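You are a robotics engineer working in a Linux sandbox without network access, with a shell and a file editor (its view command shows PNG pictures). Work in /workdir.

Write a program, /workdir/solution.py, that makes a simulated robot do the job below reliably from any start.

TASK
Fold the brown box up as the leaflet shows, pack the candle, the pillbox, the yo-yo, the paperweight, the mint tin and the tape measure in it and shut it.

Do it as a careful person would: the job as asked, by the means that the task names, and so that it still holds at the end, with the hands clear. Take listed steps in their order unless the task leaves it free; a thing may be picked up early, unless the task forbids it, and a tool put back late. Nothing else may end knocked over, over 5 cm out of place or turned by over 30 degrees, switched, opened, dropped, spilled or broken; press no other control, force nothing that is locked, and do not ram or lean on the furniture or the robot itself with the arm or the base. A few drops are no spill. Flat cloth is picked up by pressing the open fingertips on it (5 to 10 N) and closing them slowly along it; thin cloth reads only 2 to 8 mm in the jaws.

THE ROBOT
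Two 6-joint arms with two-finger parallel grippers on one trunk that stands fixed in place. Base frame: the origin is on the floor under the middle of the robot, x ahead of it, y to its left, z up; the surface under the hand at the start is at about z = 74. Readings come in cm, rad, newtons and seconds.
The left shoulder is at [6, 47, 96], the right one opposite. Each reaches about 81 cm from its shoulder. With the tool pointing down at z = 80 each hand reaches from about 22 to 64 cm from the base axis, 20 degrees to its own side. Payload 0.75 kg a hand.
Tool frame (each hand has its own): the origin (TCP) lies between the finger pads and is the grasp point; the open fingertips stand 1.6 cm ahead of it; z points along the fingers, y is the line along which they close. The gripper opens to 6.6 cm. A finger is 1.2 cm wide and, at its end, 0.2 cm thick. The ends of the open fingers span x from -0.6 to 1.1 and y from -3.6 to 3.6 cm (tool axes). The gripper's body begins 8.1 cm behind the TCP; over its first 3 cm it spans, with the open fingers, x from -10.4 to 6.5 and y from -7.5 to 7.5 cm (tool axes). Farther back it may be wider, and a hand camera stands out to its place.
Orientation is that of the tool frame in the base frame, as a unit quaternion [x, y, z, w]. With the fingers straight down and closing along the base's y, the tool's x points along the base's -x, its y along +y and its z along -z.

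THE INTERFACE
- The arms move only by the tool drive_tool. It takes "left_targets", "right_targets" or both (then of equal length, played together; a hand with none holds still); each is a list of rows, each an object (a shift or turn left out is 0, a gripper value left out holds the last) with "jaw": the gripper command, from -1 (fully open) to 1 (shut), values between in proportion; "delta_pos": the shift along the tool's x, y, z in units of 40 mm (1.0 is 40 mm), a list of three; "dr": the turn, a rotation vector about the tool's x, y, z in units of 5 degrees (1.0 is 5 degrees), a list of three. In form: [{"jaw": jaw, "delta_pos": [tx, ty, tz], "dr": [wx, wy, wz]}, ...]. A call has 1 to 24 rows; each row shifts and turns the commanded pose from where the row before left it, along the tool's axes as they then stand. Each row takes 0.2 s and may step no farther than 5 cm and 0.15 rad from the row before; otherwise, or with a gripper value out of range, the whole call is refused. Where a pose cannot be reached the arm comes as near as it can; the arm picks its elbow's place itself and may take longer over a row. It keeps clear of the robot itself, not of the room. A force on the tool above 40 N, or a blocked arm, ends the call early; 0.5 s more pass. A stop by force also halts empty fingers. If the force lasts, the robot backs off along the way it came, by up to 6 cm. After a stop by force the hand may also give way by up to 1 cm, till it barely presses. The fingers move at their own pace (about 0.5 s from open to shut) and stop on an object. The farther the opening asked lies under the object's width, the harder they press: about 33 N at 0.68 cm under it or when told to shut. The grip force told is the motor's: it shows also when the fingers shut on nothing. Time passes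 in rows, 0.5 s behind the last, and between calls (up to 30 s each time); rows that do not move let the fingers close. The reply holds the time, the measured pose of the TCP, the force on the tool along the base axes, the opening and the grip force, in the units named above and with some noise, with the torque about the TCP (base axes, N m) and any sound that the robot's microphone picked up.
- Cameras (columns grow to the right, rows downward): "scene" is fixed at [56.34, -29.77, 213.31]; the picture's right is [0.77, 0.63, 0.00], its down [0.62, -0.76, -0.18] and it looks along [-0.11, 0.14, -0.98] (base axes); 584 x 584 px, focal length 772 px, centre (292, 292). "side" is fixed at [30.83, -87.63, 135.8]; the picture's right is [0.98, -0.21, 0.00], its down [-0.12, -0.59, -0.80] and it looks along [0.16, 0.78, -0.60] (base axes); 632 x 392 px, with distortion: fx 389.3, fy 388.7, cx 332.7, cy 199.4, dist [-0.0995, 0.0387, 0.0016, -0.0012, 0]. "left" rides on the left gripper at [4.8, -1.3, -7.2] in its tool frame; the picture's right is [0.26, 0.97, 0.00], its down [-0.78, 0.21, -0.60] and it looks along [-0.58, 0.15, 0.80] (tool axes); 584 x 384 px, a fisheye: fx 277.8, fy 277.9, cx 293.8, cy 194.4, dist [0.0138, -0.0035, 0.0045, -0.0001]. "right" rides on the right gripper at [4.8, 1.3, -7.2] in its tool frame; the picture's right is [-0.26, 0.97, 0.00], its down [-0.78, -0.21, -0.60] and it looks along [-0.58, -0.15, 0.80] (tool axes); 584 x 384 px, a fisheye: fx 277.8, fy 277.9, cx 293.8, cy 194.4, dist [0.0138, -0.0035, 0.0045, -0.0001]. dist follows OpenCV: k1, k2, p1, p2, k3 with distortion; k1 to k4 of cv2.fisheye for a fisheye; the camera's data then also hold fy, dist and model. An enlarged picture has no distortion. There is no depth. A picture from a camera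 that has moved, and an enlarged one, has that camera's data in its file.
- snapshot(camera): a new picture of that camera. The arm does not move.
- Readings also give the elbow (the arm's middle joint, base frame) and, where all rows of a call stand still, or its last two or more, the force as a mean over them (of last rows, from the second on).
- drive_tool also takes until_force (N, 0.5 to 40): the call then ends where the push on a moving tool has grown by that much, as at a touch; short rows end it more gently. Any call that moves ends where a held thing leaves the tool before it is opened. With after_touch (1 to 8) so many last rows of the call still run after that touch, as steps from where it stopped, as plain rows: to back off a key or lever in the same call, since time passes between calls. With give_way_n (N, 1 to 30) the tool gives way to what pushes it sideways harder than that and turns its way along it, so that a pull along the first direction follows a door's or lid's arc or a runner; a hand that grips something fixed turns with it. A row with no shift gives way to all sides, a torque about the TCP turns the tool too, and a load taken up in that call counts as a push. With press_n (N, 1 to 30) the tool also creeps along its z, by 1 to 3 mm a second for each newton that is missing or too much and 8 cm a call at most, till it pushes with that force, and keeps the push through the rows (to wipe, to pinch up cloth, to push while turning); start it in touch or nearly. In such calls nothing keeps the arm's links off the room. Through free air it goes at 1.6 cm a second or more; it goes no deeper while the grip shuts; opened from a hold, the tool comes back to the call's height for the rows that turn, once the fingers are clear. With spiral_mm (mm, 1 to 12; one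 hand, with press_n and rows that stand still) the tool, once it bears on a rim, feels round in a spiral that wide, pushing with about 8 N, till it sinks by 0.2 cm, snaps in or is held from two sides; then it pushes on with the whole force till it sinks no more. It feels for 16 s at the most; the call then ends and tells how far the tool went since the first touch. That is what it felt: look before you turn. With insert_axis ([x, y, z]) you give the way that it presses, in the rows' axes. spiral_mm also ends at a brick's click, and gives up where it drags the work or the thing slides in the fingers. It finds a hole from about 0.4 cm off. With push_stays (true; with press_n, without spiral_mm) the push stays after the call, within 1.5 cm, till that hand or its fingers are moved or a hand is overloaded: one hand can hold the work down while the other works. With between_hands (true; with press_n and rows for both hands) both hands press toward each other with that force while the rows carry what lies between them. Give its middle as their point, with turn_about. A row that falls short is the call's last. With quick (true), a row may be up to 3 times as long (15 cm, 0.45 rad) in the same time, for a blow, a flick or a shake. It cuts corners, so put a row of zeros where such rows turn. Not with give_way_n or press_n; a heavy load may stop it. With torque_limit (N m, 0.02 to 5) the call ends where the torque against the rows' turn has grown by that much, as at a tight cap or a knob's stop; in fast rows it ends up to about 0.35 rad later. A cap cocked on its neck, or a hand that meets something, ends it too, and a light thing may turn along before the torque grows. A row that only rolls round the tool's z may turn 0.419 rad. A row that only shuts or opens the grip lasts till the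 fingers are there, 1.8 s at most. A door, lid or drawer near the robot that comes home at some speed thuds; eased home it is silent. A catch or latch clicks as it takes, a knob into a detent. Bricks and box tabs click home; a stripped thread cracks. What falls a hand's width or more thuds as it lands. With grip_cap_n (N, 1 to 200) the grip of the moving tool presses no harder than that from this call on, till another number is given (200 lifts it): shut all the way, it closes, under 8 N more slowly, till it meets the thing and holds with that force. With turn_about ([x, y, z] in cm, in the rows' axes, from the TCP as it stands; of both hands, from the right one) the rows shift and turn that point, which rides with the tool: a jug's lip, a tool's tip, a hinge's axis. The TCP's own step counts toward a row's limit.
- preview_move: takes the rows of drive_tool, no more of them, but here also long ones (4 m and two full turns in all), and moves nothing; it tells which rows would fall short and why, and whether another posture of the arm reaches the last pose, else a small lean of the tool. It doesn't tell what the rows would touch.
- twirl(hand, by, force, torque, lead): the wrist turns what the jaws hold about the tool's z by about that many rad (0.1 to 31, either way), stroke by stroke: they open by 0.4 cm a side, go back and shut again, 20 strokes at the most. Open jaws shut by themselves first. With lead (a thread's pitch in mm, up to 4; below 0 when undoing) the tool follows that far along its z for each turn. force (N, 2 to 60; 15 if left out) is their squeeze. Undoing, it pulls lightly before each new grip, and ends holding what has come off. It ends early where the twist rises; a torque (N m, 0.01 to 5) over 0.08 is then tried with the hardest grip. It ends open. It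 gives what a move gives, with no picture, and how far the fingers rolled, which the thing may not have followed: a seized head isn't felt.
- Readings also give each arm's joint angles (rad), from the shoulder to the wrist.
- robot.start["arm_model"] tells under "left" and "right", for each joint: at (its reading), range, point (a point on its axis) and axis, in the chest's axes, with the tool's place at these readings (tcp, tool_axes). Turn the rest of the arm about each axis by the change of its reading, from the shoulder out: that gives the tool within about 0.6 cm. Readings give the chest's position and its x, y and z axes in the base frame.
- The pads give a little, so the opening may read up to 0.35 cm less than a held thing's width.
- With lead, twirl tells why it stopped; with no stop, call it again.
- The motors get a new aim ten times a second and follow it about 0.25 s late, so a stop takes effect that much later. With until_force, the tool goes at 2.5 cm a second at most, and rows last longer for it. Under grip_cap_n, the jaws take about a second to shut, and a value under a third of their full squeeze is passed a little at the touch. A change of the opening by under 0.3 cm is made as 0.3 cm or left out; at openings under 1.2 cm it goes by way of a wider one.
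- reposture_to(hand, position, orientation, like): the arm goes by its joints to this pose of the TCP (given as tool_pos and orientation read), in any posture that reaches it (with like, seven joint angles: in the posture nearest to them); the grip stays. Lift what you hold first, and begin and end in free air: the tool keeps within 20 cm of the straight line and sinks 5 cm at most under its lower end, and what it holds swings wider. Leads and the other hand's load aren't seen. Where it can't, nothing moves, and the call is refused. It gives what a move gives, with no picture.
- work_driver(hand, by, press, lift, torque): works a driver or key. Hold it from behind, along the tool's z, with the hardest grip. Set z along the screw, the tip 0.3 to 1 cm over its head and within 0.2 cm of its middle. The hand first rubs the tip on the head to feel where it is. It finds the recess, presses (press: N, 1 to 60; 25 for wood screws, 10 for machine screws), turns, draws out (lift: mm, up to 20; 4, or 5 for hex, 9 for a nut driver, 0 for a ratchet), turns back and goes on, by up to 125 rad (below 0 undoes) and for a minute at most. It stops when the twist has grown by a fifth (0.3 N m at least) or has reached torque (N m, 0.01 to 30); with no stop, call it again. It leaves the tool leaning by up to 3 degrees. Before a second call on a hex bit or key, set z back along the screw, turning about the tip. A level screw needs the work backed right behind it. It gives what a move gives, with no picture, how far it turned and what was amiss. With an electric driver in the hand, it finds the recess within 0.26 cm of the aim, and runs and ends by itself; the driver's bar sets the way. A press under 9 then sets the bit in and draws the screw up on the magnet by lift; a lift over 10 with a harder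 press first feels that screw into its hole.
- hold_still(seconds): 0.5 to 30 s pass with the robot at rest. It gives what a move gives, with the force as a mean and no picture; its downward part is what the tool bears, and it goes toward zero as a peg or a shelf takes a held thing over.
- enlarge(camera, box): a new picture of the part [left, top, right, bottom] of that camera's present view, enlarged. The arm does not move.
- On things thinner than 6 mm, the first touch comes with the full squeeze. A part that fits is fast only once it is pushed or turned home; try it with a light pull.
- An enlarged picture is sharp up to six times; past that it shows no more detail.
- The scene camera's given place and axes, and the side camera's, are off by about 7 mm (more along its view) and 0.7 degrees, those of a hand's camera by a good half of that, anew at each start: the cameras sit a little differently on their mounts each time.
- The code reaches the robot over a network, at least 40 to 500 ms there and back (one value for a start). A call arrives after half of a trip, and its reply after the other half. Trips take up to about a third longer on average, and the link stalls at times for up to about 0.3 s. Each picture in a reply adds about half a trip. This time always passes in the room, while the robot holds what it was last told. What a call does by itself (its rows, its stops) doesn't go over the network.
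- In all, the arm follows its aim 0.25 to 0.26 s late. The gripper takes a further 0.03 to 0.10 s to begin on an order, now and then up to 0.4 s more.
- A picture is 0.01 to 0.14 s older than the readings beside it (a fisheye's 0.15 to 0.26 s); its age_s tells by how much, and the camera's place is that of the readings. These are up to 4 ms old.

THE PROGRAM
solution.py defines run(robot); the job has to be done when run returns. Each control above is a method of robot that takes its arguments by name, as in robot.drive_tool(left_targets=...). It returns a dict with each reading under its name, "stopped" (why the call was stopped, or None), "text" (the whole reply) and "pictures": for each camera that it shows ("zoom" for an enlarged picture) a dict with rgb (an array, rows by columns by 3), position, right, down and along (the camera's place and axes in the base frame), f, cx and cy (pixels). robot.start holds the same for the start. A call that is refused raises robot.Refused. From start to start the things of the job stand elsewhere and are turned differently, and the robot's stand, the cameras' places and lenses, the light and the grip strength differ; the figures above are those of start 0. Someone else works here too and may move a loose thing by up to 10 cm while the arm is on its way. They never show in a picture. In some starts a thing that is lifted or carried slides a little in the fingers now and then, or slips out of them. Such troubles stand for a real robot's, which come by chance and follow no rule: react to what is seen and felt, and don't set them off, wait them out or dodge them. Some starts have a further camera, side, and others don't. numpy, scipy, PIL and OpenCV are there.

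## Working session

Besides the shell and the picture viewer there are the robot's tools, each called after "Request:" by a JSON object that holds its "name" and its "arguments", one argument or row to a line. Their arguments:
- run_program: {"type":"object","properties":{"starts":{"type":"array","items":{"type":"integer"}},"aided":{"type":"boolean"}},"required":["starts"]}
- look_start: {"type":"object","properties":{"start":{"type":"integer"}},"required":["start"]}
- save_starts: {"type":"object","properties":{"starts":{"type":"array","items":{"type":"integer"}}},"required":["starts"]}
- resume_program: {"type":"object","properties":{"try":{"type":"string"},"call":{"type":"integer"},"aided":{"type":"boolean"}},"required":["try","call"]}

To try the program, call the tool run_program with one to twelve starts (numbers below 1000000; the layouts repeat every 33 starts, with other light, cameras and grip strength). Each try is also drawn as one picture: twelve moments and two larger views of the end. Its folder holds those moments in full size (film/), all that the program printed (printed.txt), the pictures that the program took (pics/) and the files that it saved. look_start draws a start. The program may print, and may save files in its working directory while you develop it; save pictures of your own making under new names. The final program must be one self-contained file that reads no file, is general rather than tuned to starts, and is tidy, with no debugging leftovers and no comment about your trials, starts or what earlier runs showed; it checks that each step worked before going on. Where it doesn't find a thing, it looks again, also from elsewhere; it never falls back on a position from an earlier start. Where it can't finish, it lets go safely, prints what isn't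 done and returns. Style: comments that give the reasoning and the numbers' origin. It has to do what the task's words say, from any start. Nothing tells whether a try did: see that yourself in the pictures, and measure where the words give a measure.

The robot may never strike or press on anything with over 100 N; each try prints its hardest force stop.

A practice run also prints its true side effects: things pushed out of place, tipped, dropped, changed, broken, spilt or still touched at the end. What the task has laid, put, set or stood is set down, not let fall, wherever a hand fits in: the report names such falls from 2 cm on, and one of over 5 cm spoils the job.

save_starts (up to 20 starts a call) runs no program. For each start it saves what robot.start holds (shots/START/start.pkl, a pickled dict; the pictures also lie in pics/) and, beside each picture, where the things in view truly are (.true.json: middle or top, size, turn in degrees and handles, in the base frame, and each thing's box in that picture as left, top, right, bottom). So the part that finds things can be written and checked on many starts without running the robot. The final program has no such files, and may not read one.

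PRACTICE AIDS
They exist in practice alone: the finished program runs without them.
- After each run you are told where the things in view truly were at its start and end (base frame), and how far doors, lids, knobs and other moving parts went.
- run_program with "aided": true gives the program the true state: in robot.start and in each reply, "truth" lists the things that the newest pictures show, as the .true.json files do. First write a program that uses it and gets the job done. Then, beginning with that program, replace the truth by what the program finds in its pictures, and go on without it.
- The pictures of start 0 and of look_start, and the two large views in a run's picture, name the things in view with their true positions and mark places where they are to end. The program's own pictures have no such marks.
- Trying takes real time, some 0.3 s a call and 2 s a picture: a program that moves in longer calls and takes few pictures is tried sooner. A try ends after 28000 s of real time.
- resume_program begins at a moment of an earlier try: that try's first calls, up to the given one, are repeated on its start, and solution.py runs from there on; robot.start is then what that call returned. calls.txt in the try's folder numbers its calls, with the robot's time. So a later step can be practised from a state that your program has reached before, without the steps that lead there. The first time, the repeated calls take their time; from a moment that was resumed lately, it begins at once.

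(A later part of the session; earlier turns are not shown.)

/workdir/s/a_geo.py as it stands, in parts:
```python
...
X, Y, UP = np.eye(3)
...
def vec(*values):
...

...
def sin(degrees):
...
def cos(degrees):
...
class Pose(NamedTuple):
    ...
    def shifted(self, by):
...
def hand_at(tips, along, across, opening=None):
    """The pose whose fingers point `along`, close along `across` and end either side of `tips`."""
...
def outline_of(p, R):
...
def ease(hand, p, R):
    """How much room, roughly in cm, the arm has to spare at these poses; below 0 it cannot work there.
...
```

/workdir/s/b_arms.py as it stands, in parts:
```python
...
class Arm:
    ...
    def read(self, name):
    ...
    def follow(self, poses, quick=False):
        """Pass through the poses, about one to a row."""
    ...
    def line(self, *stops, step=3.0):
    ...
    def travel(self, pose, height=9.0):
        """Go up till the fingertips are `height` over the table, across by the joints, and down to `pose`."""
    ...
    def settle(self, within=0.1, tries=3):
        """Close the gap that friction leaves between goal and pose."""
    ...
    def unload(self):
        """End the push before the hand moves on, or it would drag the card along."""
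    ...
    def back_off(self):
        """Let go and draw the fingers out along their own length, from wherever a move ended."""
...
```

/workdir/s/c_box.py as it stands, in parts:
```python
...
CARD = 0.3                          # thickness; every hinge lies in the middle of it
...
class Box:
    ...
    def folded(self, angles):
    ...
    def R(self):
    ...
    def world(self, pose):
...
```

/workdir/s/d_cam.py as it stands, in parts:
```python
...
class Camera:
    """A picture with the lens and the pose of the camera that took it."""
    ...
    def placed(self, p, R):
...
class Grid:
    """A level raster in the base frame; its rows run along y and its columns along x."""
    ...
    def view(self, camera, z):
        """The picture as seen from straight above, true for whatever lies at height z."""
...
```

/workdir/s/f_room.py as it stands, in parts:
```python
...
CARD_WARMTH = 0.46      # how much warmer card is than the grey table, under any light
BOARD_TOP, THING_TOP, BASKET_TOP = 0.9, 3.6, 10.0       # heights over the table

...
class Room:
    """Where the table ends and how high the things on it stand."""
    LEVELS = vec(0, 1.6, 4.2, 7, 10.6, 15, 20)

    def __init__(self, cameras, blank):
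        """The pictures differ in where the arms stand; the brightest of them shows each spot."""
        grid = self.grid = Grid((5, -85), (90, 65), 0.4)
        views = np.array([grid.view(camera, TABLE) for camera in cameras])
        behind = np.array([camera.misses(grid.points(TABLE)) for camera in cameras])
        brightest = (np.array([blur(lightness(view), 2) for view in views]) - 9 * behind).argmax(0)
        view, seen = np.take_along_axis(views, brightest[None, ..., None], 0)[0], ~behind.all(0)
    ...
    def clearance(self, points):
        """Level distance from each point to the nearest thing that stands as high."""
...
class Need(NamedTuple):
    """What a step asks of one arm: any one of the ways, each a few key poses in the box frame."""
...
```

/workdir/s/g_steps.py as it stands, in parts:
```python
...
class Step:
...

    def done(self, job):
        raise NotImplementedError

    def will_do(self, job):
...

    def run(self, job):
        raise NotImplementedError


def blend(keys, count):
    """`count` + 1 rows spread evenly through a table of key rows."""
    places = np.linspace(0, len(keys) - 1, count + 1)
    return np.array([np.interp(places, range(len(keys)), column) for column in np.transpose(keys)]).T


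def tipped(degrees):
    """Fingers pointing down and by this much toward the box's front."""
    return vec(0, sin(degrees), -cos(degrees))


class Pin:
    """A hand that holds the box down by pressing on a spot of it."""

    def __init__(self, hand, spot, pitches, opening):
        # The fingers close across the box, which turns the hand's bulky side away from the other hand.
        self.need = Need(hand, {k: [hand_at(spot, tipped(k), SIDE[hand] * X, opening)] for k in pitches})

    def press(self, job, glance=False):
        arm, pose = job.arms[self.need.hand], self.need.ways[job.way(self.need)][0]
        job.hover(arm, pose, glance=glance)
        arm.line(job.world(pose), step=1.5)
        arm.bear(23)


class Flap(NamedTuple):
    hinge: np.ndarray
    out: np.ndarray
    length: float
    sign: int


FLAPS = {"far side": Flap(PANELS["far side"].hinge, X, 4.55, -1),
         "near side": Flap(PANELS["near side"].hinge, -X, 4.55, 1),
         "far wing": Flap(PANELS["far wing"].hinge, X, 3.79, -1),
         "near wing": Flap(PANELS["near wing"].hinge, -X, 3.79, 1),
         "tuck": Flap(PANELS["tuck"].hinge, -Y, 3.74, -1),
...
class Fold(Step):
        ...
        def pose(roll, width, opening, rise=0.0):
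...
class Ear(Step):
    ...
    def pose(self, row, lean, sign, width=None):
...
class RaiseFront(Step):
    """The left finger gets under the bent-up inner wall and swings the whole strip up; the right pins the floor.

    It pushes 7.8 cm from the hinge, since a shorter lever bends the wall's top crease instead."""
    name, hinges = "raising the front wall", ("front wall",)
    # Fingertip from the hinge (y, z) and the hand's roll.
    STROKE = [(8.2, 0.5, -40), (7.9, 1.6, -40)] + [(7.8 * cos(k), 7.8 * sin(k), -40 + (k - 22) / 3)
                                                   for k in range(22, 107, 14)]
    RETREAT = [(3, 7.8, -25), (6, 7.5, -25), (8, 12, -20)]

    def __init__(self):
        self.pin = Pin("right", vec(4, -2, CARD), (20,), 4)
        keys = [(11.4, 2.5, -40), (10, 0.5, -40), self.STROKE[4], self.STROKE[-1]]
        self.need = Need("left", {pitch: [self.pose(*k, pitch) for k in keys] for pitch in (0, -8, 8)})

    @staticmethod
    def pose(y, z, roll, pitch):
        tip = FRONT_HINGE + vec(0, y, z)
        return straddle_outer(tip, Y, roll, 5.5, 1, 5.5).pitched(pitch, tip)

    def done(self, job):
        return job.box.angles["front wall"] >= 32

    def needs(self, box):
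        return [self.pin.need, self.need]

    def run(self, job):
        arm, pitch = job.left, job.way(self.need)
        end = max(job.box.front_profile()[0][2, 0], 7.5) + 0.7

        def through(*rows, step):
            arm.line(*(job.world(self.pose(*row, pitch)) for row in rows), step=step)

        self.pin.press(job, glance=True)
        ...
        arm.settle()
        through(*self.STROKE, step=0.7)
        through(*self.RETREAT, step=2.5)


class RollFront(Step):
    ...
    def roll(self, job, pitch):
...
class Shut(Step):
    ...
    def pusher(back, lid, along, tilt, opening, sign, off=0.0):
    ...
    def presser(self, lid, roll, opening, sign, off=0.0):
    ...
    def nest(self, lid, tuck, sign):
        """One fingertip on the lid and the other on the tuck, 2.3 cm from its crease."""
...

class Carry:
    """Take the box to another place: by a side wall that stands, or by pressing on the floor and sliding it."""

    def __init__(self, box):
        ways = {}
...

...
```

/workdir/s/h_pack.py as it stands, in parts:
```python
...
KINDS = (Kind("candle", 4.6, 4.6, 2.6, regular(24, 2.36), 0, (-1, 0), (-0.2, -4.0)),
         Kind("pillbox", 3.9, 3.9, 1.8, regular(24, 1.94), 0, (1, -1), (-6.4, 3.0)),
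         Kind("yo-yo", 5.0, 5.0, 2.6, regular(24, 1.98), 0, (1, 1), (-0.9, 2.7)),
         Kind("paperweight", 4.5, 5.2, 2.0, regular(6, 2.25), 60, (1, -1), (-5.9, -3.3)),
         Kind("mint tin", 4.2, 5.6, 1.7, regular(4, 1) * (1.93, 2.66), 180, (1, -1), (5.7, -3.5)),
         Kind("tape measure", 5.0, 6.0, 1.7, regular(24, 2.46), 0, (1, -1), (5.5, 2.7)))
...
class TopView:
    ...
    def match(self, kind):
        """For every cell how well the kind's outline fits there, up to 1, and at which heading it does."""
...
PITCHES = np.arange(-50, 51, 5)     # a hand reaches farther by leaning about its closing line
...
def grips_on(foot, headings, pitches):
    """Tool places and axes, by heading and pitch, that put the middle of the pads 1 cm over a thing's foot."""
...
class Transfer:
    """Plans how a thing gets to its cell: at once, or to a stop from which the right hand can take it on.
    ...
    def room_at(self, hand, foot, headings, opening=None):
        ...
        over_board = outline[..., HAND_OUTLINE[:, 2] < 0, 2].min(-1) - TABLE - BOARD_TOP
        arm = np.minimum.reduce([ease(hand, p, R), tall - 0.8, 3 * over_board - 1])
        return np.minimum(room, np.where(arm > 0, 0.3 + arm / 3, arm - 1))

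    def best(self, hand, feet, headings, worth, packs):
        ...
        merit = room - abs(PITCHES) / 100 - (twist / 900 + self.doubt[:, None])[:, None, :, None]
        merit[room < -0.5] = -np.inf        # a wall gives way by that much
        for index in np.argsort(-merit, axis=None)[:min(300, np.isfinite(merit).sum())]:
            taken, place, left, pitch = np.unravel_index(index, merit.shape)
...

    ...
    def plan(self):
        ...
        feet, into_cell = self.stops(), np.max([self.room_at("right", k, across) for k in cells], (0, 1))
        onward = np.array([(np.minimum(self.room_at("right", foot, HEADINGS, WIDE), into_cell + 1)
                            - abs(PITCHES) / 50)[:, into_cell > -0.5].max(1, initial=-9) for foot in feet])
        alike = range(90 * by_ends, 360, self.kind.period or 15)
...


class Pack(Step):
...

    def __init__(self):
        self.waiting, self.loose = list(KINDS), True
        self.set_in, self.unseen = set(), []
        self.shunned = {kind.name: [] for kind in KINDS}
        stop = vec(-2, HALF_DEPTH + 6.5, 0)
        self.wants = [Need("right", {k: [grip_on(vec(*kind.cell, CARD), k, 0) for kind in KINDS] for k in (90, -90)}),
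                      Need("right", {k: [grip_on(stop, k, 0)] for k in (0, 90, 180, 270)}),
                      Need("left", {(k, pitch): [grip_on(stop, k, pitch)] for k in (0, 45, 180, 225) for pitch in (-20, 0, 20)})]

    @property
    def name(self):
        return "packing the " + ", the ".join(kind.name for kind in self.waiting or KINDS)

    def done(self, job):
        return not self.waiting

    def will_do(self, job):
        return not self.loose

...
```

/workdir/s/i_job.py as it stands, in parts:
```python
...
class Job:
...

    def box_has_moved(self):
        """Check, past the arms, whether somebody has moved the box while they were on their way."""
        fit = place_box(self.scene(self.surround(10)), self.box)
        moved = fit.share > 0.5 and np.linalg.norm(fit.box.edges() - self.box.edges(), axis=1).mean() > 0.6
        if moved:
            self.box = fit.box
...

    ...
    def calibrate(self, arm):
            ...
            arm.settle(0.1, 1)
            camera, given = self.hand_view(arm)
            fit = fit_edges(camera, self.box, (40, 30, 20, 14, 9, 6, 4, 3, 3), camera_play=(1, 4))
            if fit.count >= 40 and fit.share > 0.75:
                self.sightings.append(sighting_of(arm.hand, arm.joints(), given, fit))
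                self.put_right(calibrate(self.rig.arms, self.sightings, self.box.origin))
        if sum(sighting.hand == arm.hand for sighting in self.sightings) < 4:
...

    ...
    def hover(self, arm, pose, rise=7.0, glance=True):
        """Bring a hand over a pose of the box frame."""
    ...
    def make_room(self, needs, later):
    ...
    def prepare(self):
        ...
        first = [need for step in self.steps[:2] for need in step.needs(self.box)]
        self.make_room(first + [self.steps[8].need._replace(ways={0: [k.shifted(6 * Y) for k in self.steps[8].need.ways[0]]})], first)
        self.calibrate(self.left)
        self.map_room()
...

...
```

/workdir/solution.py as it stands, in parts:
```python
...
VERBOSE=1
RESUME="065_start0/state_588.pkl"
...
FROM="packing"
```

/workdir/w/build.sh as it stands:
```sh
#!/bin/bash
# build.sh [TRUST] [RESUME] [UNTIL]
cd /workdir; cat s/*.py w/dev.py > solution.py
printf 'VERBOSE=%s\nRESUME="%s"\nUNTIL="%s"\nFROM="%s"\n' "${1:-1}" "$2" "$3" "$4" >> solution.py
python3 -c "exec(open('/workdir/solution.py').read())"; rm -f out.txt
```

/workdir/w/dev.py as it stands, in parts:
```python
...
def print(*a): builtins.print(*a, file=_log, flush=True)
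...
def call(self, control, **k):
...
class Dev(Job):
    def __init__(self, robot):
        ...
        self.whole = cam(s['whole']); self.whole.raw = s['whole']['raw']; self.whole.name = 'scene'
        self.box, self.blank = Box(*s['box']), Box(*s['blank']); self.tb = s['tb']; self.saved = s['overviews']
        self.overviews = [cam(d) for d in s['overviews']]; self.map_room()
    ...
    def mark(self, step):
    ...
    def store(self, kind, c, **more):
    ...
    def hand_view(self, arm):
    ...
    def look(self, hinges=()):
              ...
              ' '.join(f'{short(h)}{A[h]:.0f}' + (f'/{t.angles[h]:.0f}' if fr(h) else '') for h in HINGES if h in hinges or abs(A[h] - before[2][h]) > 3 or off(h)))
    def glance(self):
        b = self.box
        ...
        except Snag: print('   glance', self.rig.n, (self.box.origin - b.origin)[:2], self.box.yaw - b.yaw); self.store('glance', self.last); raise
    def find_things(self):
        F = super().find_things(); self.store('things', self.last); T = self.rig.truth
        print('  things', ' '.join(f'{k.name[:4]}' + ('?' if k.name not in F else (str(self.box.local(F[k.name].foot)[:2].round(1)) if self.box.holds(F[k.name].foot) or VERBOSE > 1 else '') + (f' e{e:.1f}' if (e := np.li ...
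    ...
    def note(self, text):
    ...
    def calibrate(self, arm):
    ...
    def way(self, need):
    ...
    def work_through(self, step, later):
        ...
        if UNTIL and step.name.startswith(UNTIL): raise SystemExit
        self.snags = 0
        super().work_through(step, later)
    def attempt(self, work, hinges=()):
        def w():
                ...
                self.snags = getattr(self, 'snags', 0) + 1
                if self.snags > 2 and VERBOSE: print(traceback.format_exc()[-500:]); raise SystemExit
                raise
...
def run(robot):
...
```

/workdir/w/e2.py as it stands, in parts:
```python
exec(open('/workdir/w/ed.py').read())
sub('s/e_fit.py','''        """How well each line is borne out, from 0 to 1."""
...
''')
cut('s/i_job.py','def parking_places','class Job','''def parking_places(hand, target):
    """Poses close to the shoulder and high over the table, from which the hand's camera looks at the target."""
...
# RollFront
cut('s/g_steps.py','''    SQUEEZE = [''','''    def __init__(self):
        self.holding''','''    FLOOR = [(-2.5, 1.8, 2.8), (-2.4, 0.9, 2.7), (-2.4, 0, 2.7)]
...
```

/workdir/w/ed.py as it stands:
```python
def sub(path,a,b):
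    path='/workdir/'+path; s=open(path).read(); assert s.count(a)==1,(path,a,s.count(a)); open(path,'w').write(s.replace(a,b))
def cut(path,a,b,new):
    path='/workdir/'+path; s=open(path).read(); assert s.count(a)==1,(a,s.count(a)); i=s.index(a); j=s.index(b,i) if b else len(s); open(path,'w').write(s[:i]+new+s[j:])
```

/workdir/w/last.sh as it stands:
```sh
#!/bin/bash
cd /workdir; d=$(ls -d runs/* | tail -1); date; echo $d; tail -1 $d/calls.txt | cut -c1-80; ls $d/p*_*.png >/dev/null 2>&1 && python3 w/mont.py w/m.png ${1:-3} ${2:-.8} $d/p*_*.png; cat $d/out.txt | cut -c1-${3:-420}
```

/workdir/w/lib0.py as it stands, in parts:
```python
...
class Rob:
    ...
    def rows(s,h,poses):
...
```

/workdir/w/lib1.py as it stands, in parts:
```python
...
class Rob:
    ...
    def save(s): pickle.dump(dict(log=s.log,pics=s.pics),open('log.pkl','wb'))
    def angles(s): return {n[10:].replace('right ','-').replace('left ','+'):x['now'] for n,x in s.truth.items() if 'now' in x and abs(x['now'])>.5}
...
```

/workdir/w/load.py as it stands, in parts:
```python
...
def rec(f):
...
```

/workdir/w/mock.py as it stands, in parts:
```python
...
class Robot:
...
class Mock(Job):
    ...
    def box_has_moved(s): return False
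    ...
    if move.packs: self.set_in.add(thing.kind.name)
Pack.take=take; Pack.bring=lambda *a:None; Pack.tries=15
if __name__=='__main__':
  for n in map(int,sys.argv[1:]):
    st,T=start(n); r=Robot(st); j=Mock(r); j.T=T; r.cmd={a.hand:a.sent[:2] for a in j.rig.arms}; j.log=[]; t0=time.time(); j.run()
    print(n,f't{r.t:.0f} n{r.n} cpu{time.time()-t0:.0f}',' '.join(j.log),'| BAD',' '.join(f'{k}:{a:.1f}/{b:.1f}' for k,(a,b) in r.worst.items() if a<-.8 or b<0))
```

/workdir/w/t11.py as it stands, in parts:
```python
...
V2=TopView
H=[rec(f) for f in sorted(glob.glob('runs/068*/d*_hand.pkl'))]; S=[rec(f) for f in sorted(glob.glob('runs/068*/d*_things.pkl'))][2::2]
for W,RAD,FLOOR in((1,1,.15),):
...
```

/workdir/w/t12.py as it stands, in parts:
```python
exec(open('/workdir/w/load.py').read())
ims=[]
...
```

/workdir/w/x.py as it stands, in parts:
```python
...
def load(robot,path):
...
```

```bash
cd /workdir; cat > w/q.py <<'E'
exec(open('/workdir/w/load.py').read())
H=[rec(f) for f in sorted(glob.glob('runs/068*/d*_hand.pkl'))]; s=pickle.load(open('runs/065_start0/state_588.pkl','rb')); w=s['whole']; W=Camera(s['overviews'][-1]['raw'],w['bodies']).placed(w['p'],w['R'])
g=Grid((42,22),(66,46),.12); rows=[]
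for d in (H[4],H[7]):
    ims=[]
    for z in (79,80,81,82,83,84):
        a,b=(cv2.Canny(np.clip(g.view(c,z),0,255).astype(np.uint8),20,50) for c in (W,d['c'])); im=np.dstack([a*0,a,b]); cv2.putText(im,str(z),(3,16),0,.55,(255,255,255),1); ims.append(im)
    rows.append(np.hstack(ims))
rows.append(np.hstack([np.clip(g.view(c,81),0,255).astype(np.uint8)[...,::-1] for c in [W]+[H[i]['c'] for i in (4,7,9,0,5)]]))
cv2.imwrite('w/m.png',np.vstack(rows))
E
python3 w/q.py
```

```text
(no output)
```

View /workdir/w/m.png

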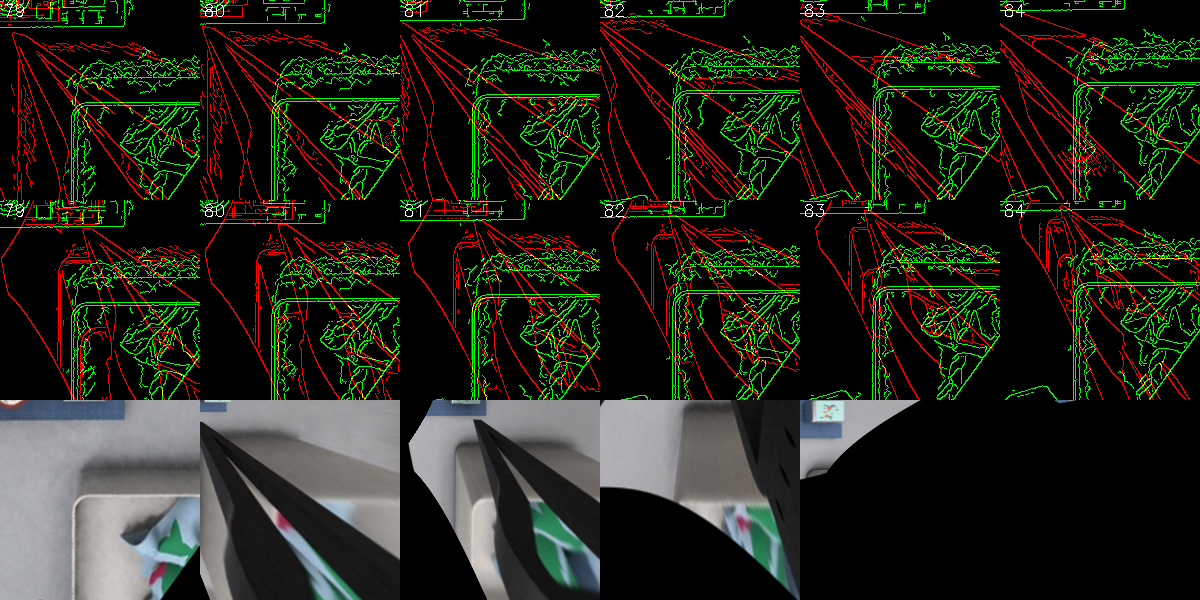

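```bash
cd /workdir; cat > w/q.py <<'E'
exec(open('/workdir/w/ed.py').read())
sub('s/f_room.py',"0.9, 3.6, 10.0 ","0.9, 3.6, 7.6 "); sub('s/f_room.py',"vec(0, 1.6, 4.2, 7, 10.6, 15, 20)","vec(0, 1.6, 4.2, 6.2, 8.3, 11, 15, 20)")
f='s/g_steps.py'
cut(f,'''    def run(self, job):
        arm, sign = job.right, job.way(self.pushing)''',"\n\nclass Carry",'''    def run(self, job):
        if self.slope(job.box) > 162:       # the tuck is in, but not right down
            sign = job.way(self.steering)
            job.hover(job.left, self.presser(81, -12, 5.5, sign), rise=3)
            self.press_home(job, sign)
        else:
            self.swing_over(job, job.right, job.way(self.pushing))
        job.rig.call("hold_still", seconds=20)      # a lid that is not held springs open in this time

    def swing_over(self, job, arm, sign):
        back, lid = job.box.angles["back wall"], job.box.angles["lid"]
        slopes = self.SWING[:, :2].sum(1)
        start = [np.interp(min(back + lid, 120), slopes, column) for column in self.SWING.T[2:]]
        keys = [(back, lid, *start)] + [(b, max(k, lid), *rest) for b, k, *rest in self.SWING if b + k > back + lid]
        swing = [job.world(self.pusher(*row, sign)) for a, b in zip(keys, keys[1:])
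                 for row in blend([a, b], int((sum(b[:2]) - sum(a[:2])) / 5) + 2)[1:]]
        self.pin.press(job, glance=True)
        job.hover(arm, self.behind(keys[0], sign), rise=4, glance=False)
        behind = job.world(self.behind(keys[0], sign))
        arm.line(behind, job.world(self.pusher(*keys[0], sign, 1)))
        try:
            arm.follow(swing)
            arm.settle(0.1, 2)
            self.steer(job, job.left, job.way(self.steering))
        except Snag:
            # Let go of, the lid would spring against the hand and shove the box, so it is eased open again.
            job.left.back_off()
            reached = np.argmin([np.linalg.norm(pose.p - arm.pose().p) for pose in swing])
            arm.follow(swing[reached::-1])
            arm.line(behind)
            job.box = job.box.folded({"back wall": 45, "lid": 30})
            raise
        arm.line(arm.goal.shifted(-4 * arm.goal.R[:, 2]))

    def steer(self, job, arm, sign):
        arm.unload()
        arm.line(arm.goal.shifted(job.box.R @ vec(0, 7, 5)))
        clear = self.presser(66, -5, 6, sign, 2)
        arm.travel(job.world(clear.shifted(vec(0, 6, 1))), 10)
        arm.line(job.world(clear))
        arm.settle(0.15, 2)
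        arm.line(job.world(self.presser(72, -5, 6, sign)), step=0.6)
        job.note("taken")
        start = np.clip(job.box.angles["tuck"] - 12, 30, 70)
        arm.line(job.world(self.nest(72, start, sign)), step=0.6)
        arm.follow(job.world(self.nest(72, tuck, sign)) for tuck in np.linspace(start, self.TUCK, 12))
        arm.settle(0.1, 2)
        job.note("nested")
        arm.follow(job.world(self.nest(lid, self.TUCK, sign)) for lid in np.arange(73, 82))
        job.note("in")
        arm.line(job.world(self.presser(81, -12, 3, sign)), job.world(self.presser(81, -12, 5.5, sign)), step=0.6)
        self.press_home(job, sign)

    def press_home(self, job, sign):
        job.left.line(job.world(self.presser(91, -12, 5.5, sign)), step=0.4)
        job.note("down")
        job.rig.call("hold_still", seconds=10)      # the creases settle in this time
        job.left.line(job.world(self.presser(91, -12, 5.5, sign, 3)), step=0.6)
        job.note("left off")
''')
sub(f,'''    def done(self, job):
        return job.box.angles["back wall"] + job.box.angles["lid"] >= 174
''','''    @staticmethod
    def slope(box):
        return box.angles["back wall"] + box.angles["lid"]

    def done(self, job):
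        return self.slope(job.box) >= 175
''')
sub('w/dev.py',"        self.snags = 0\n        super().work_through(step, later)","        self.snags = 0; self.step = step\n        if RESUME and FROM == 'packing+' and isinstance(step, Pack): step.set_in = {k.name for k in KINDS}\n        super().work_through(step, later)")
sub('w/dev.py',"                if self.snags > 2 and VERBOSE:","                if self.snags > (6 if isinstance(getattr(self, 'step', 0), Pack) else 2) and VERBOSE:")
sub('w/dev.py',"        F = super().find_things();","        self.mark(self.step); F = super().find_things();")
E
python3 w/q.py; python3 w/mock.py 12; w/build.sh 1 065_start0/state_588.pkl "" packing; ls runs/068_start0/state*
```

```text
Stopped (no way is found to the things that are left); looking again.
Stopped (no way is found to the things that are left); looking again.
Stopped (no way is found to the things that are left); looking again.
Stopped (no way is found to the things that are left); looking again.
Stopped (no way is found to the things that are left); looking again.
Stopped (no way is found to the things that are left); looking again.
Stopped (no way is found to the things that are left); looking again.
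Stopped (no way is found to the things that are left); looking again.
Giving up: packing the mint tin does not take. Not done: packing the mint tin, shutting the lid.
12 t1103 n472 cpu13 cal8 cal>(37,-22,20) cal8 Foldtns>(43,-26,-32) RaiseFtfw>(34,-17,32) RaiseFtfw>(34,-12,16) RollFriis>(35,-12,32) Foldtfw>(35,-24,32) BackEatbe>(37,-14,8) cR35 pR15 yL0(32,2) yR0 pR40 tL40(32,6) tR0 | BAD Foldtfs:-0.9/9.0 Foldtfw:-1.7/4.8 Packttm:-0.1/-7.0
runs/068_start0/state_588.pkl
```

Request:
{"name": "resume_program", "arguments": {
  "try": "065_start0",
  "call": 588,
  "aided": true
}}

```text
start 0: the program ran to its end; ended at 1566 s after 323 calls; force stops 0; side effects: none; picture: runs/069_start0/film.png
truly, at the start (base frame, cm): brown box middle [41.4, -15.2, 74.1], turned -172.0 degrees; candle middle [34.2, 22.2, 76.2], turned -90.0 degrees; brown box inside top [41.5, -15.3, 74.3], turned -172.0 degrees; pillbox middle [34.2, 13.2, 75.8], turned -90.0 degrees; yo-yo middle [43.2, 22.1, 76.2], turned -90.0 degrees; paperweight middle [43.2, 13.1, 75.9], turned -90.0 degrees; mint tin middle [52.2, 22.1, 75.7], turned -90.0 degrees; tape measure middle [51.9, 13.1, 75.7], turned -90.0 degrees; blue kit board middle [43.2, 17.6, 74.4], turned -90.0 degrees; brown box right front ear middle [27.7, -5.7, 74.1], turned to -0.0 degrees (shut 90.0, open 0.0); brown box wall top middle [39.7, -1.8, 74.1], turned to -0.0 degrees (shut 90.0, open 0.0); brown box front wall middle [40.0, -4.3, 74.1], turned to -0.0 degrees (shut 90.0, open 0.0); brown box inner wall middle [39.3, 0.8, 74.1], turned to 0.0 degrees (shut 90.0, open 0.0); brown box right side middle [29.1, -16.8, 74.1], turned to 0.0 degrees (shut 90.0, open 0.0); brown box left front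 ear middle [52.3, -2.4, 74.1], turned to -0.0 degrees (shut 90.0, open 0.0); brown box right back ear middle [30.6, -27.6, 74.1], turned to 0.0 degrees (shut 90.0, open 0.0)
truly, at the end (base frame, cm): brown box middle [36.4, -9.7, 74.1], turned -174.0 degrees; candle middle [36.3, -13.8, 75.6], turned -42.0 degrees; brown box inside top [36.4, -9.8, 74.3], turned -174.0 degrees; pillbox middle [29.3, -7.8, 75.2], turned 6.0 degrees; yo-yo middle [35.0, -7.2, 75.6], turned -83.0 degrees; paperweight middle [31.1, -13.7, 75.3], turned -175.0 degrees; mint tin middle [42.6, -12.6, 75.1], turned 96.0 degrees; tape measure middle [41.1, -6.4, 75.2], turned -84.0 degrees; blue kit board middle [43.2, 17.6, 74.4], turned -90.0 degrees; brown box right back ear middle [29.6, -18.7, 76.4], turned to 89.4 degrees (shut 90.0, open 0.0); brown box back wall middle [37.2, -18.4, 76.4], turned to 87.8 degrees (shut 90.0, open 0.0); brown box wall top middle [35.6, -1.4, 78.7], turned to 85.5 degrees (shut 90.0, open 0.0); brown box front wall middle [35.5, -1.0, 76.4], turned to 89.4 degrees (shut 90.0, open 0.0); brown box left back ear middle [44.8, -17.2, 76.4], turned to 90.2 degrees (shut 90.0, open 0.0); brown box inner wall middle [35.6, -1.7, 76.5], turned to 93.6 degrees (shut 90.0, open 0.0); brown box lid flap middle [35.6, -2.2, 76.7], turned to 87.2 degrees (shut 90.0, open 0.0)
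truly, parts that move: brown box right front ear turns from 90 (shut) to 0 (open) degrees: -0 at the start, -0 to -0 on the way, -0 at the end; brown box wall top turns from 90 (shut) to 0 (open) degrees: -0 at the start, -0 to 85.5 on the way, 85.5 at the end; brown box front wall turns from 90 (shut) to 0 (open) degrees: -0 at the start, -0 to 90 on the way, 89.4 at the end; brown box inner wall turns from 90 (shut) to 0 (open) degrees: 0 at the start, 0 to 93.7 on the way, 93.6 at the end; brown box right side turns from 90 (shut) to 0 (open) degrees: 0 at the start, 0 to 90.9 on the way, 90.8 at the end; brown box left front ear turns from 90 (shut) to 0 (open) degrees: -0 at the start, -0 to 89.6 on the way, 89.6 at the end; brown box right back ear turns from 90 (shut) to 0 (open) degrees: 0 at the start, 0 to 93.7 on the way, 89.4 at the end; brown box right lid wing turns from 90 (shut) to 0 (open) degrees: 89.7 at the start, 89.7 to 89.7 on the way, 89.7 at the end
```

```bash
cd /workdir; w/last.sh 3 .8 200 | sed 's/err \[[^]]*\] //' | grep -v -e "^  things" -e "^  look.* 5 $" -e "  seen"; grep things runs/069*/out.txt | tail -1
```

```text
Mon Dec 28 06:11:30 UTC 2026
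runs/069_start0
911 1566.3 s snapshot
STEP 588 packing the candle, the pillbox, the yo-yo, the paperweight, the mint tin, the tape measure
  carry to [ 36. -10.] 4.0
  look 602 t1031 [36.1 -9.6] 5 K70/70 fw82/87
  move 603 candle left [33.8 22. ] -> [32.   3.8] pitch 5 
  look 623 t1064 [36.1 -9.7] 5 fw82/87 nbe94
  move 624 candle right [32.3  4.2] -> [ 36.1 -13.7] pitch 0 packs
  look 647 t1103 [36.1 -9.7] 5 fw82/87
  move 648 pillbox right [33.8 13. ] -> [29.1 -7.6] pitch 25 packs
  look 672 t1144 [36.1 -9.6] 5 fw82/87
  move 673 yo-yo left [42.8 21.9] -> [34.6 -7.3] pitch 20 packs
  look 692 t1179 [36.1 -9.6] 5 fw82/87
  move 693 paperweight left [42.8 12.9] -> [30.   4.2] pitch 0 
   STOP 701 row 4 (left hand): the held thing left the tool; the comman
Stopped (the held thing left the tool); looking again.
  move 708 paperweight left [42.5 12.9] -> [30.   4.2] pitch 0 
  look 730 t1239 [36.1 -9.6] 5 fw82/87
  move 731 paperweight right [29.9  4. ] -> [ 30.7 -13.4] pitch 5 packs
  look 755 t1279 [36.1 -9.6] 5 fw82/87
  move 756 mint tin left [51.9 21.9] -> [32.   3.8] pitch 0 
  look 778 t1317 [36.1 -9.6] 5 fw82/87
  move 779 mint tin right [32.2  3.7] -> [ 42.4 -12.6] pitch 5 packs
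  look 801 t1355 [36.1 -9.6] 5 fw82/87 nbe94
  move 802 tape measure left [51.9 12.9] -> [30.   3.7] pitch 5 
Stopped (the grip on the tape measure is amiss); looking again.
  move 818 tape measure left [52.1 12.9] -> [30.   3.7] pitch 5 
  look 840 t1420 [36.1 -9.6] 5 fw82/87 nbe90
  move 841 tape measure right [30.2  3.8] -> [41.1 -6.5] pitch 0 packs
  look 864 t1459 [36.1 -9.6] 5 fw82/87 nbe94
  look 867 t1459 [36.1 -9.6] 5 fw82/87
STEP 867 shutting the lid
     taken F89 T86 I94 B90 L69 K70 fbe92 nbe94 [0.3 0.3] tilt 0 [0.  7.6 9.5]
     nested F89 T86 I94 B85 L76 K98 fbe89 nbe90 [0.3 0. ] tilt 0 [0.4 5.9 8.6]
     in F89 T86 I94 B86 L84 K100 fbe89 nbe89 [ 0.2 -0.1] tilt 0 [0.1 6.2 6.4]
     down F89 T86 I94 B88 L92 K87 ffe90 nbe89 [ 0.2 -0.1] tilt 0 [-0.5  8.   4.5]
     left off F89 T86 I94 B88 L92 K87 fbe90 nbe89 [ 0.2 -0.1] tilt 0 [-0.6  8.1  7.2]
  look 911 t1566 [ 36. -10.] 6 B92 L84 K70/87 fbe84/90 nbe82/89 nw80
  things cand[-0.4 -4.1] pill[-6.9  2.5] yo-y[-1.1  2.5] pape[-5.6 -3.5] mint[ 5.9 -3.6] tape[5.3 2.7]
```

```bash
cd /workdir; cp -r s w/s_bak10b; ls runs/069_start0/film | tr '\n' ' '; python3 - <<'E'
from PIL import Image
im=Image.open('/workdir/runs/069_start0/film.png'); print(im.size); w,h=im.size
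im.crop((0,int(h*.55),w,h)).save('/workdir/w/m.png')
E
```

```text
00_1006s.png 01_1061s.png 02_1117s.png 03_1117s.png 04_1178s.png 05_1241s.png 06_1306s.png 07_1381s.png 08_1455s.png 09_1455s.png 10_1552s.png 11_1566s.png (1280, 1000)
```

View /workdir/w/m.png

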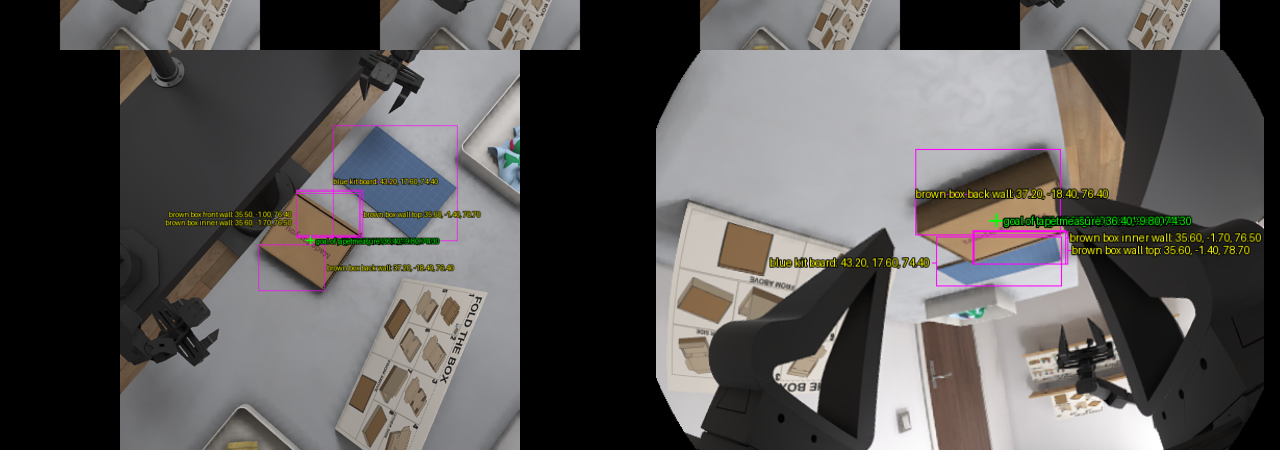

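```bash
cd /workdir; cat > w/q.py <<'E'
import sys; sys.argv=['x']
src=open('/workdir/w/mock.py').read().replace("if __name__=='__main__':","if 0:"); exec(src)
_p=Transfer.plan
def plan(self):
    m=_p(self)
    if not m:
        p,R=grips_on(self.thing.foot,self.headings,PITCHES[2:-2:2]); o=outline_of(p,R); c=self.job.room.clearance(np.maximum(o,(-np.inf,-np.inf,78.6)))
        print(self.kind.width,self.headings,'\n',self.picks['left'][:,2:-2:2].round(1),'\n',ease('left',p,R).round(1),'\n',c.min(-1).round(1),'\n',c.argmin(-1)); 
        if self.kind.width>5: raise SystemExit
    return m
Transfer.plan=plan
st,T=start(12); r=Robot(st); j=Mock(r); j.T=T; r.cmd={a.hand:a.sent[:2] for a in j.rig.arms}; j.log=[]; j.run()
E
python3 w/q.py
```

```text
4.2 [-81.  99.] 
 [[-15.2 -12.5  -9.7  -6.9  -4.   -3.1  -1.4  -2.6  -2.6]
 [ -2.6  -3.   -2.2  -4.9  -4.4  -7.3 -10.1 -12.9 -15.5]] 
 [[-14.2 -11.5  -8.7  -5.9  -3.   -2.1   2.4   4.3   4.9]
 [  5.    4.1   2.1  -3.9  -3.4  -6.3  -9.1 -11.9 -14.5]] 
 [[-3.2 -2.8 -0.8 -0.8 -0.4 -0.4  0.4 -0.8 -0.8]
 [-0.8 -1.2 -0.4 -0.4 -0.4 -0.8 -0.8 -3.2 -3.2]] 
 [[12 12 11 11 11 11 11 13 13]
 [ 4  4  3  3  3  3  3  5  5]]
5.6 [  9. 189.] 
 [[ -6.2  -5.8  -5.   -2.1  -4.3  -6.7  -9.1 -11.4 -13.7]
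 [-13.4 -11.1  -8.8  -6.4  -4.   -1.8 -10.2 -11.  -11.4]] 
 [[  2.8   2.2   0.3  -1.1  -3.3  -5.7  -8.1 -10.4 -12.7]
 [-12.4 -10.1  -7.8  -5.4  -3.   -0.8   0.6   2.3   2.8]] 
 [[-4.4 -4.  -3.2  4.   5.2  5.2  5.2  4.8  4.8]
 [ 5.2  5.2  5.2  5.2  4.8  3.6 -8.4 -9.2 -9.6]] 
 [[ 6  6  6  3  0  0  0  0  0]
 [ 8  8  8  8  9 11 15 15 15]]
```

```bash
cd /workdir; cat > w/q.py <<'E'
exec(open('/workdir/w/ed.py').read())
f='s/h_pack.py'
sub(f,"""        arm = np.minimum.reduce([ease(hand, p, R), tall - 0.8, 3 * over_board - 1])
        return np.minimum(room, np.where(arm > 0, 0.3 + arm / 3, arm - 1))
""","""        arm = np.minimum(ease(hand, p, R), 3 * over_board - 1)
        return np.minimum.reduce([room, tall / 2 + 0.1, np.where(arm > 0, 0.3 + arm / 3, arm - 1)])
""")
f='s/g_steps.py'
cut(f,"    # Fingertip from the hinge (y, z) and the hand's roll.","    @staticmethod\n    def pose(y, z, roll, pitch)",'''
    def __init__(self):
        self.pin = Pin("right", vec(4, -2, CARD), (20,), 4)
        self.need = Need("left", {(roll, pitch): [self.pose(*k, pitch) for k in [(11.4, 2.5, -40), (10, 0.5, -40)]
                                                  + self.stroke(roll)[4::2] + self.retreat(roll)]
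                                  for pitch in (0, -8, 8) for roll in (-12, -26, -40)})

    @staticmethod
    def stroke(roll):
        """Fingertip from the hinge (y, z) and the hand's roll, which ends as given."""
        return [(8.2, 0.5, -40), (7.9, 1.6, -40)] + [(7.8 * cos(k), 7.8 * sin(k), end) for k, end
                                                     in np.linspace((22, -40), (106, roll), 7)]

    @staticmethod
    def retreat(roll):
        return [(3, 7.8, min(roll, -25)), (6, 7.5, min(roll, -25)), (8, 12, -20)]

''')
sub(f,"arm, pitch = job.left, job.way(self.need)\n        end =","arm, (roll, pitch) = job.left, job.way(self.need)\n        end =")
sub(f,"*self.STROKE, step","*self.stroke(roll), step"); sub(f,"*self.RETREAT, step","*self.retreat(roll), step")
sub('w/mock.py',"if a<-.8 or b<0))","if a<-.8 or b<0 and k[:4]!='Pack'))")
sub('w/mock.py',"Pack.take=take;","_pl=Transfer.plan\nPack.take=take;")
sub('w/mock.py',"' '.join(j.log)","' '.join(k for k in j.log if k!='cal8' and not re.match('[cpymt][LR]',k)),'maxpitch',max([int(re.match(r'..(\\d+)',k)[1]) for k in j.log if re.match('[cpymt][LR]\\d',k)],default=-1)")
E
python3 w/q.py; (python3 w/mock.py 1 3 5 7 9 11 13 15 17 19 2>&1 | uniq > w/o1 &  python3 w/mock.py 0 2 4 6 8 10 12 14 16 18 2>&1 | uniq > w/o2; wait); cat w/o1 w/o2 | cut -c1-330
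```

```text
/workdir/w/mock.py:57: SyntaxWarning: invalid escape sequence '\d'
  print(n,f't{r.t:.0f} n{r.n} cpu{time.time()-t0:.0f}',' '.join(k for k in j.log if k!='cal8' and not re.match('[cpymt][LR]',k)),'maxpitch',max([int(re.match(r'..(\d+)',k)[1]) for k in j.log if re.match('[cpymt][LR]\d',k)],default=-1),'| BAD',' '.join(f'{k}:{a:.1f}/{b:.1f}' for k,(a,b) in r.worst.items() if a<-.8 or b<0 and k[:4
1 t1264 n514 cpu10 cal>(41,-13,-4) Earfei>(37,-17,-4) RollFriis>(41,-11,-4) BackEatbe>(41,-11,12) Shutstl>(41,-6,12) maxpitch 10 | BAD 
Stopped (a pose is out of the left arm's reach); looking again.
3 t1040 n457 cpu15 cal6 cal>(26,-29,-40) Foldtns>(34,-38,-56) Earbei>(42,-32,-60) Foldtwt>(39,-36,-56) RaiseFtfw>(26,-36,-32) RaiseFtfw>(26,-29,-32) [RaiseFtfw -5.0] [RaiseFtfw -0.8] RollFriis>(31,-24,-36) [RollFriis -5.6] Foldtfw>(36,-25,-36) [Foldtfw -0.1] Foldtfw>(26,-23,0) Foldtnw>(44,-31,-60) Foldtnw>(49,-29,-48) [Foldtnw -
5 t1256 n504 cpu9 cal>(42,-12,-12) Earfei>(39,-19,-8) RollFriis>(42,-11,-8) BackEatbe>(41,-11,12) Shutstl>(38,-9,8) maxpitch 25 | BAD 
7 t1239 n499 cpu11 Earfei>(36,-15,-8) RollFriis>(42,-11,-8) BackEatbe>(41,-11,12) Shutstl>(38,-9,8) maxpitch 35 | BAD 
9 t1270 n506 cpu9 Earfei>(37,-16,-12) RollFriis>(42,-11,-8) BackEatbe>(41,-11,12) Shutstl>(38,-9,8) maxpitch 15 | BAD 
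11 t1228 n498 cpu10 cal>(39,-18,4) Earfei>(42,-21,-24) RaiseFtfw>(35,-24,8) RollFriis>(37,-13,8) Packttm>(37,-13,32) Shutstl>(36,-11,8) maxpitch 30 | BAD Foldtwt:-2.1/3.4 Foldtfw:-2.0/6.4
13 t1171 n481 cpu13 cal>(40,-13,0) Earfei>(37,-17,0) RollFriis>(41,-10,0) Packttm>(36,-10,4) maxpitch 40 | BAD 
15 t1274 n512 cpu9 cal>(44,-14,4) Foldtfs>(44,-16,-16) Earfei>(40,-22,0) RollFriis>(41,-10,0) Packttm>(41,-12,16) Shutstl>(41,-7,8) maxpitch 45 | BAD 
17 t1274 n513 cpu10 cal>(40,-9,-12) Earfei>(38,-17,-12) RollFriis>(42,-11,-8) BackEatbe>(41,-11,12) Shutstl>(38,-9,8) maxpitch 10 | BAD 
19 t1262 n515 cpu12 cal>(43,-15,20) Foldtfs>(45,-18,-8) Earfei>(41,-23,0) RaiseFtfw>(41,-19,8) RollFriis>(41,-11,4) Packttm>(42,-10,20) Shutstl>(42,-6,12) maxpitch 40 | BAD Foldtfw:-1.3/9.0
/workdir/w/mock.py:57: SyntaxWarning: invalid escape sequence '\d'
  print(n,f't{r.t:.0f} n{r.n} cpu{time.time()-t0:.0f}',' '.join(k for k in j.log if k!='cal8' and not re.match('[cpymt][LR]',k)),'maxpitch',max([int(re.match(r'..(\d+)',k)[1]) for k in j.log if re.match('[cpymt][LR]\d',k)],default=-1),'| BAD',' '.join(f'{k}:{a:.1f}/{b:.1f}' for k,(a,b) in r.worst.items() if a<-.8 or b<0 and k[:4
0 t1191 n486 cpu6 Earbei>(38,-19,8) RollFriis>(39,-10,8) maxpitch 25 | BAD Foldtfs:-0.9/4.2 Foldtfw:-1.5/8.2
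2 t1295 n520 cpu10 cal>(41,-11,-12) Earfei>(37,-16,-12) RollFriis>(42,-11,-8) BackEatbe>(41,-11,12) Shutstl>(38,-9,4) maxpitch 30 | BAD 
4 t1222 n501 cpu8 cal>(40,-16,12) Earfei>(40,-16,-16) Earfei>(36,-20,-8) RollFriis>(42,-11,-8) BackEatbe>(39,-12,8) Shutstl>(38,-9,8) maxpitch 35 | BAD 
6 t1199 n486 cpu7 cal>(41,-15,8) Earbei>(37,-18,8) RollFriis>(39,-10,8) maxpitch 30 | BAD Foldtfw:-1.5/8.8
8 t1193 n487 cpu8 cal>(41,-14,0) Earfei>(37,-17,0) RollFriis>(41,-10,0) Packttm>(36,-10,4) maxpitch 30 | BAD 
10 t1258 n511 cpu9 cal>(41,-13,-8) Earfei>(38,-17,-8) RollFriis>(42,-11,-8) BackEatbe>(41,-11,12) Shutstl>(38,-9,8) maxpitch 25 | BAD 
12 t1244 n509 cpu11 cal>(37,-22,20) Foldtns>(43,-26,-32) RaiseFtfw>(35,-20,-12) RollFriis>(35,-12,32) Foldtfw>(35,-24,32) BackEatbe>(37,-14,8) Shutstl>(33,-12,-8) maxpitch 40 | BAD Foldtfs:-0.9/9.0 Foldtfw:-1.7/4.8
14 t1274 n515 cpu9 cal>(41,-13,-4) Earfei>(37,-17,-4) RollFriis>(41,-11,-4) BackEatbe>(41,-11,12) Shutstl>(38,-9,8) maxpitch 10 | BAD 
16 t1266 n509 cpu9 Earfei>(37,-16,-12) RollFriis>(42,-11,-8) BackEatbe>(41,-11,12) Shutstl>(38,-9,8) maxpitch 20 | BAD 
Stopped (a pose is out of the left arm's reach); looking again.
18 t1264 n518 cpu13 cal>(43,-20,4) Earfei>(47,-22,-20) Earfei>(40,-23,16) RaiseFtfw>(40,-21,20) RollFriis>(40,-13,4) [RollFriis -0.4] BackEatbe>(40,-12,16) Packttm>(40,-19,16) Shutstl>(39,-12,12) [Shutstl -1.0] maxpitch 30 | BAD Foldtfw:-1.7/7.4
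```

```bash
cd /workdir; cat > w/q.py <<'E'
exec(open('/workdir/w/ed.py').read())
f='s/h_pack.py'
sub(f,"""        merit[room < -0.5] = -np.inf        # a wall gives way by that much
""","""        # A wall gives way by half a cm. Into the box the hand leans less, since it is less exact when it leans.
        merit[(room < -0.5) | (packs & (abs(PITCHES) > 25))] = -np.inf
""")
sub(f,"[:, into_cell > -0.5].max(1, initial=-9) for foot in feet])","[:, fits].max(1, initial=-9) for foot in feet])")
sub(f,"        onward = np.array([(np.min","        fits = (into_cell > -0.5) & (abs(PITCHES) <= 25)\n        onward = np.array([(np.min")
f='s/i_job.py'
sub(f,"""            camera, given = self.hand_view(arm)
""","""            camera, given = self.hand_view(arm)
            if self.box_has_moved():
                self.look()
                continue
""")
cut(f,"        self.make_room(first + [self.steps[8]","        self.calibrate(self.left)","""        # The left hand is calibrated about where it will work, over the blank's front.
        self.make_room(first + [Need("left", {0: [hand_at(vec(-2, 14, 3), -UP, Y)]})], first)
""")
sub('w/mock.py',"re.match('[cpymt][LR]\\d',k)","re.match(r'[cpymt][LR]\\d',k)")
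f='w/dev.py'
cut(f,"    def glance(self):","    def find_things","""    def box_has_moved(self):
        b = self.box; m = super().box_has_moved()
        if m: print('   glance', self.rig.n, (self.box.origin - b.origin)[:2], self.box.yaw - b.yaw); self.store('glance', self.last)
        return m
""")
E
python3 w/q.py; python3 w/mock.py 4 15 | uniq; cat > w/out.sh <<'E'
#!/bin/bash
# out.sh DIR: condensed log
cd /workdir; for d in "$@"; do d=$(ls -d runs/$d* | tail -1); echo "== $d $(tail -1 $d/calls.txt | cut -c1-30)"; cat $d/out.txt | sed 's/err \[[^]]*\] //; s/^  look \([0-9]*\) t[0-9]* \[[^]]*\] -*[0-9]*/ @\1/; s/^STEP \([0-9]*\) \(.*\)/\n\1 \2:/; s/heard: //; s/  */ /g' | grep -v -e "^ things" -e "^ seen" -e "^ @[0-9]* *$" | cut -c1-${W:-170} | tr '\n' ';' | sed 's/;;/\n/g'; echo; done
E
chmod +x w/out.sh; w/out.sh 069; w/build.sh 1 "" "" ""
```

```text
4 t1235 n508 cpu9 cal>(40,-16,12) Earfei>(40,-16,-16) Earfei>(36,-20,-8) RollFriis>(42,-11,-8) BackEatbe>(39,-12,8) Shutstl>(38,-9,8) maxpitch 25 | BAD 
15 t1290 n515 cpu9 cal>(43,-18,20) Foldtfs>(45,-18,-8) Earfei>(40,-22,0) RollFriis>(41,-10,0) Packttm>(41,-12,16) Shutstl>(41,-7,8) maxpitch 15 | BAD 
== runs/069_start0 911 1566.3 s snapshot
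;588 packing the candle, the pillbox, the yo-yo, the paperweight, the mint tin, the tape measure:; carry to [ 36. -10.] 4.0; @602 K70/70 fw82/87; move 603 candle left [33.8 22. ] -> [32. 3.8] pitch 5 ; @623 fw82/87 nbe94; move 624 candle right [32.3 4.2] -> [ 36.1 -13.7] pitch 0 packs; @647 fw82/87; move 648 pillbox right [33.8 13. ] -> [29.1 -7.6] pitch 25 packs; @672 fw82/87; move 673 yo-yo left [42.8 21.9] -> [34.6 -7.3] pitch 20 packs; @692 fw82/87; move 693 paperweight left [42.8 12.9] -> [30. 4.2] pitch 0 ; STOP 701 row 4 (left hand): the held thing left the tool; the comman;Stopped (the held thing left the tool); looking again.; move 708 paperweight left [42.5 12.9] -> [30. 4.2] pitch 0 ; @730 fw82/87; move 731 paperweight right [29.9 4. ] -> [ 30.7 -13.4] pitch 5 packs; @755 fw82/87; move 756 mint tin left [51.9 21.9] -> [32. 3.8] pitch 0 ; @778 fw82/87; move 779 mint tin right [32.2 3.7] -> [ 42.4 -12.6] pitch 5 packs; @801 fw82/87 nbe94; move 802 tape measure left [51.9 12.9] -> [30. 3.7] pitch 5 ;Stopped (the grip on the tape measure is amiss); looking again.; move 818 tape measure left [52.1 12.9] -> [30. 3.7] pitch 5 ; @840 fw82/87 nbe90; move 841 tape measure right [30.2 3.8] -> [41.1 -6.5] pitch 0 packs; @864 fw82/87 nbe94; @867 fw82/87
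867 shutting the lid:; taken F89 T86 I94 B90 L69 K70 fbe92 nbe94 [0.3 0.3] tilt 0 [0. 7.6 9.5]; nested F89 T86 I94 B85 L76 K98 fbe89 nbe90 [0.3 0. ] tilt 0 [0.4 5.9 8.6]; in F89 T86 I94 B86 L84 K100 fbe89 nbe89 [ 0.2 -0.1] tilt 0 [0.1 6.2 6.4]; down F89 T86 I94 B88 L92 K87 ffe90 nbe89 [ 0.2 -0.1] tilt 0 [-0.5 8. 4.5]; left off F89 T86 I94 B88 L92 K87 fbe90 nbe89 [ 0.2 -0.1] tilt 0 [-0.6 8.1 7.2]; @911 B92 L84 K70/87 fbe84/90 nbe82/89 nw80;
```

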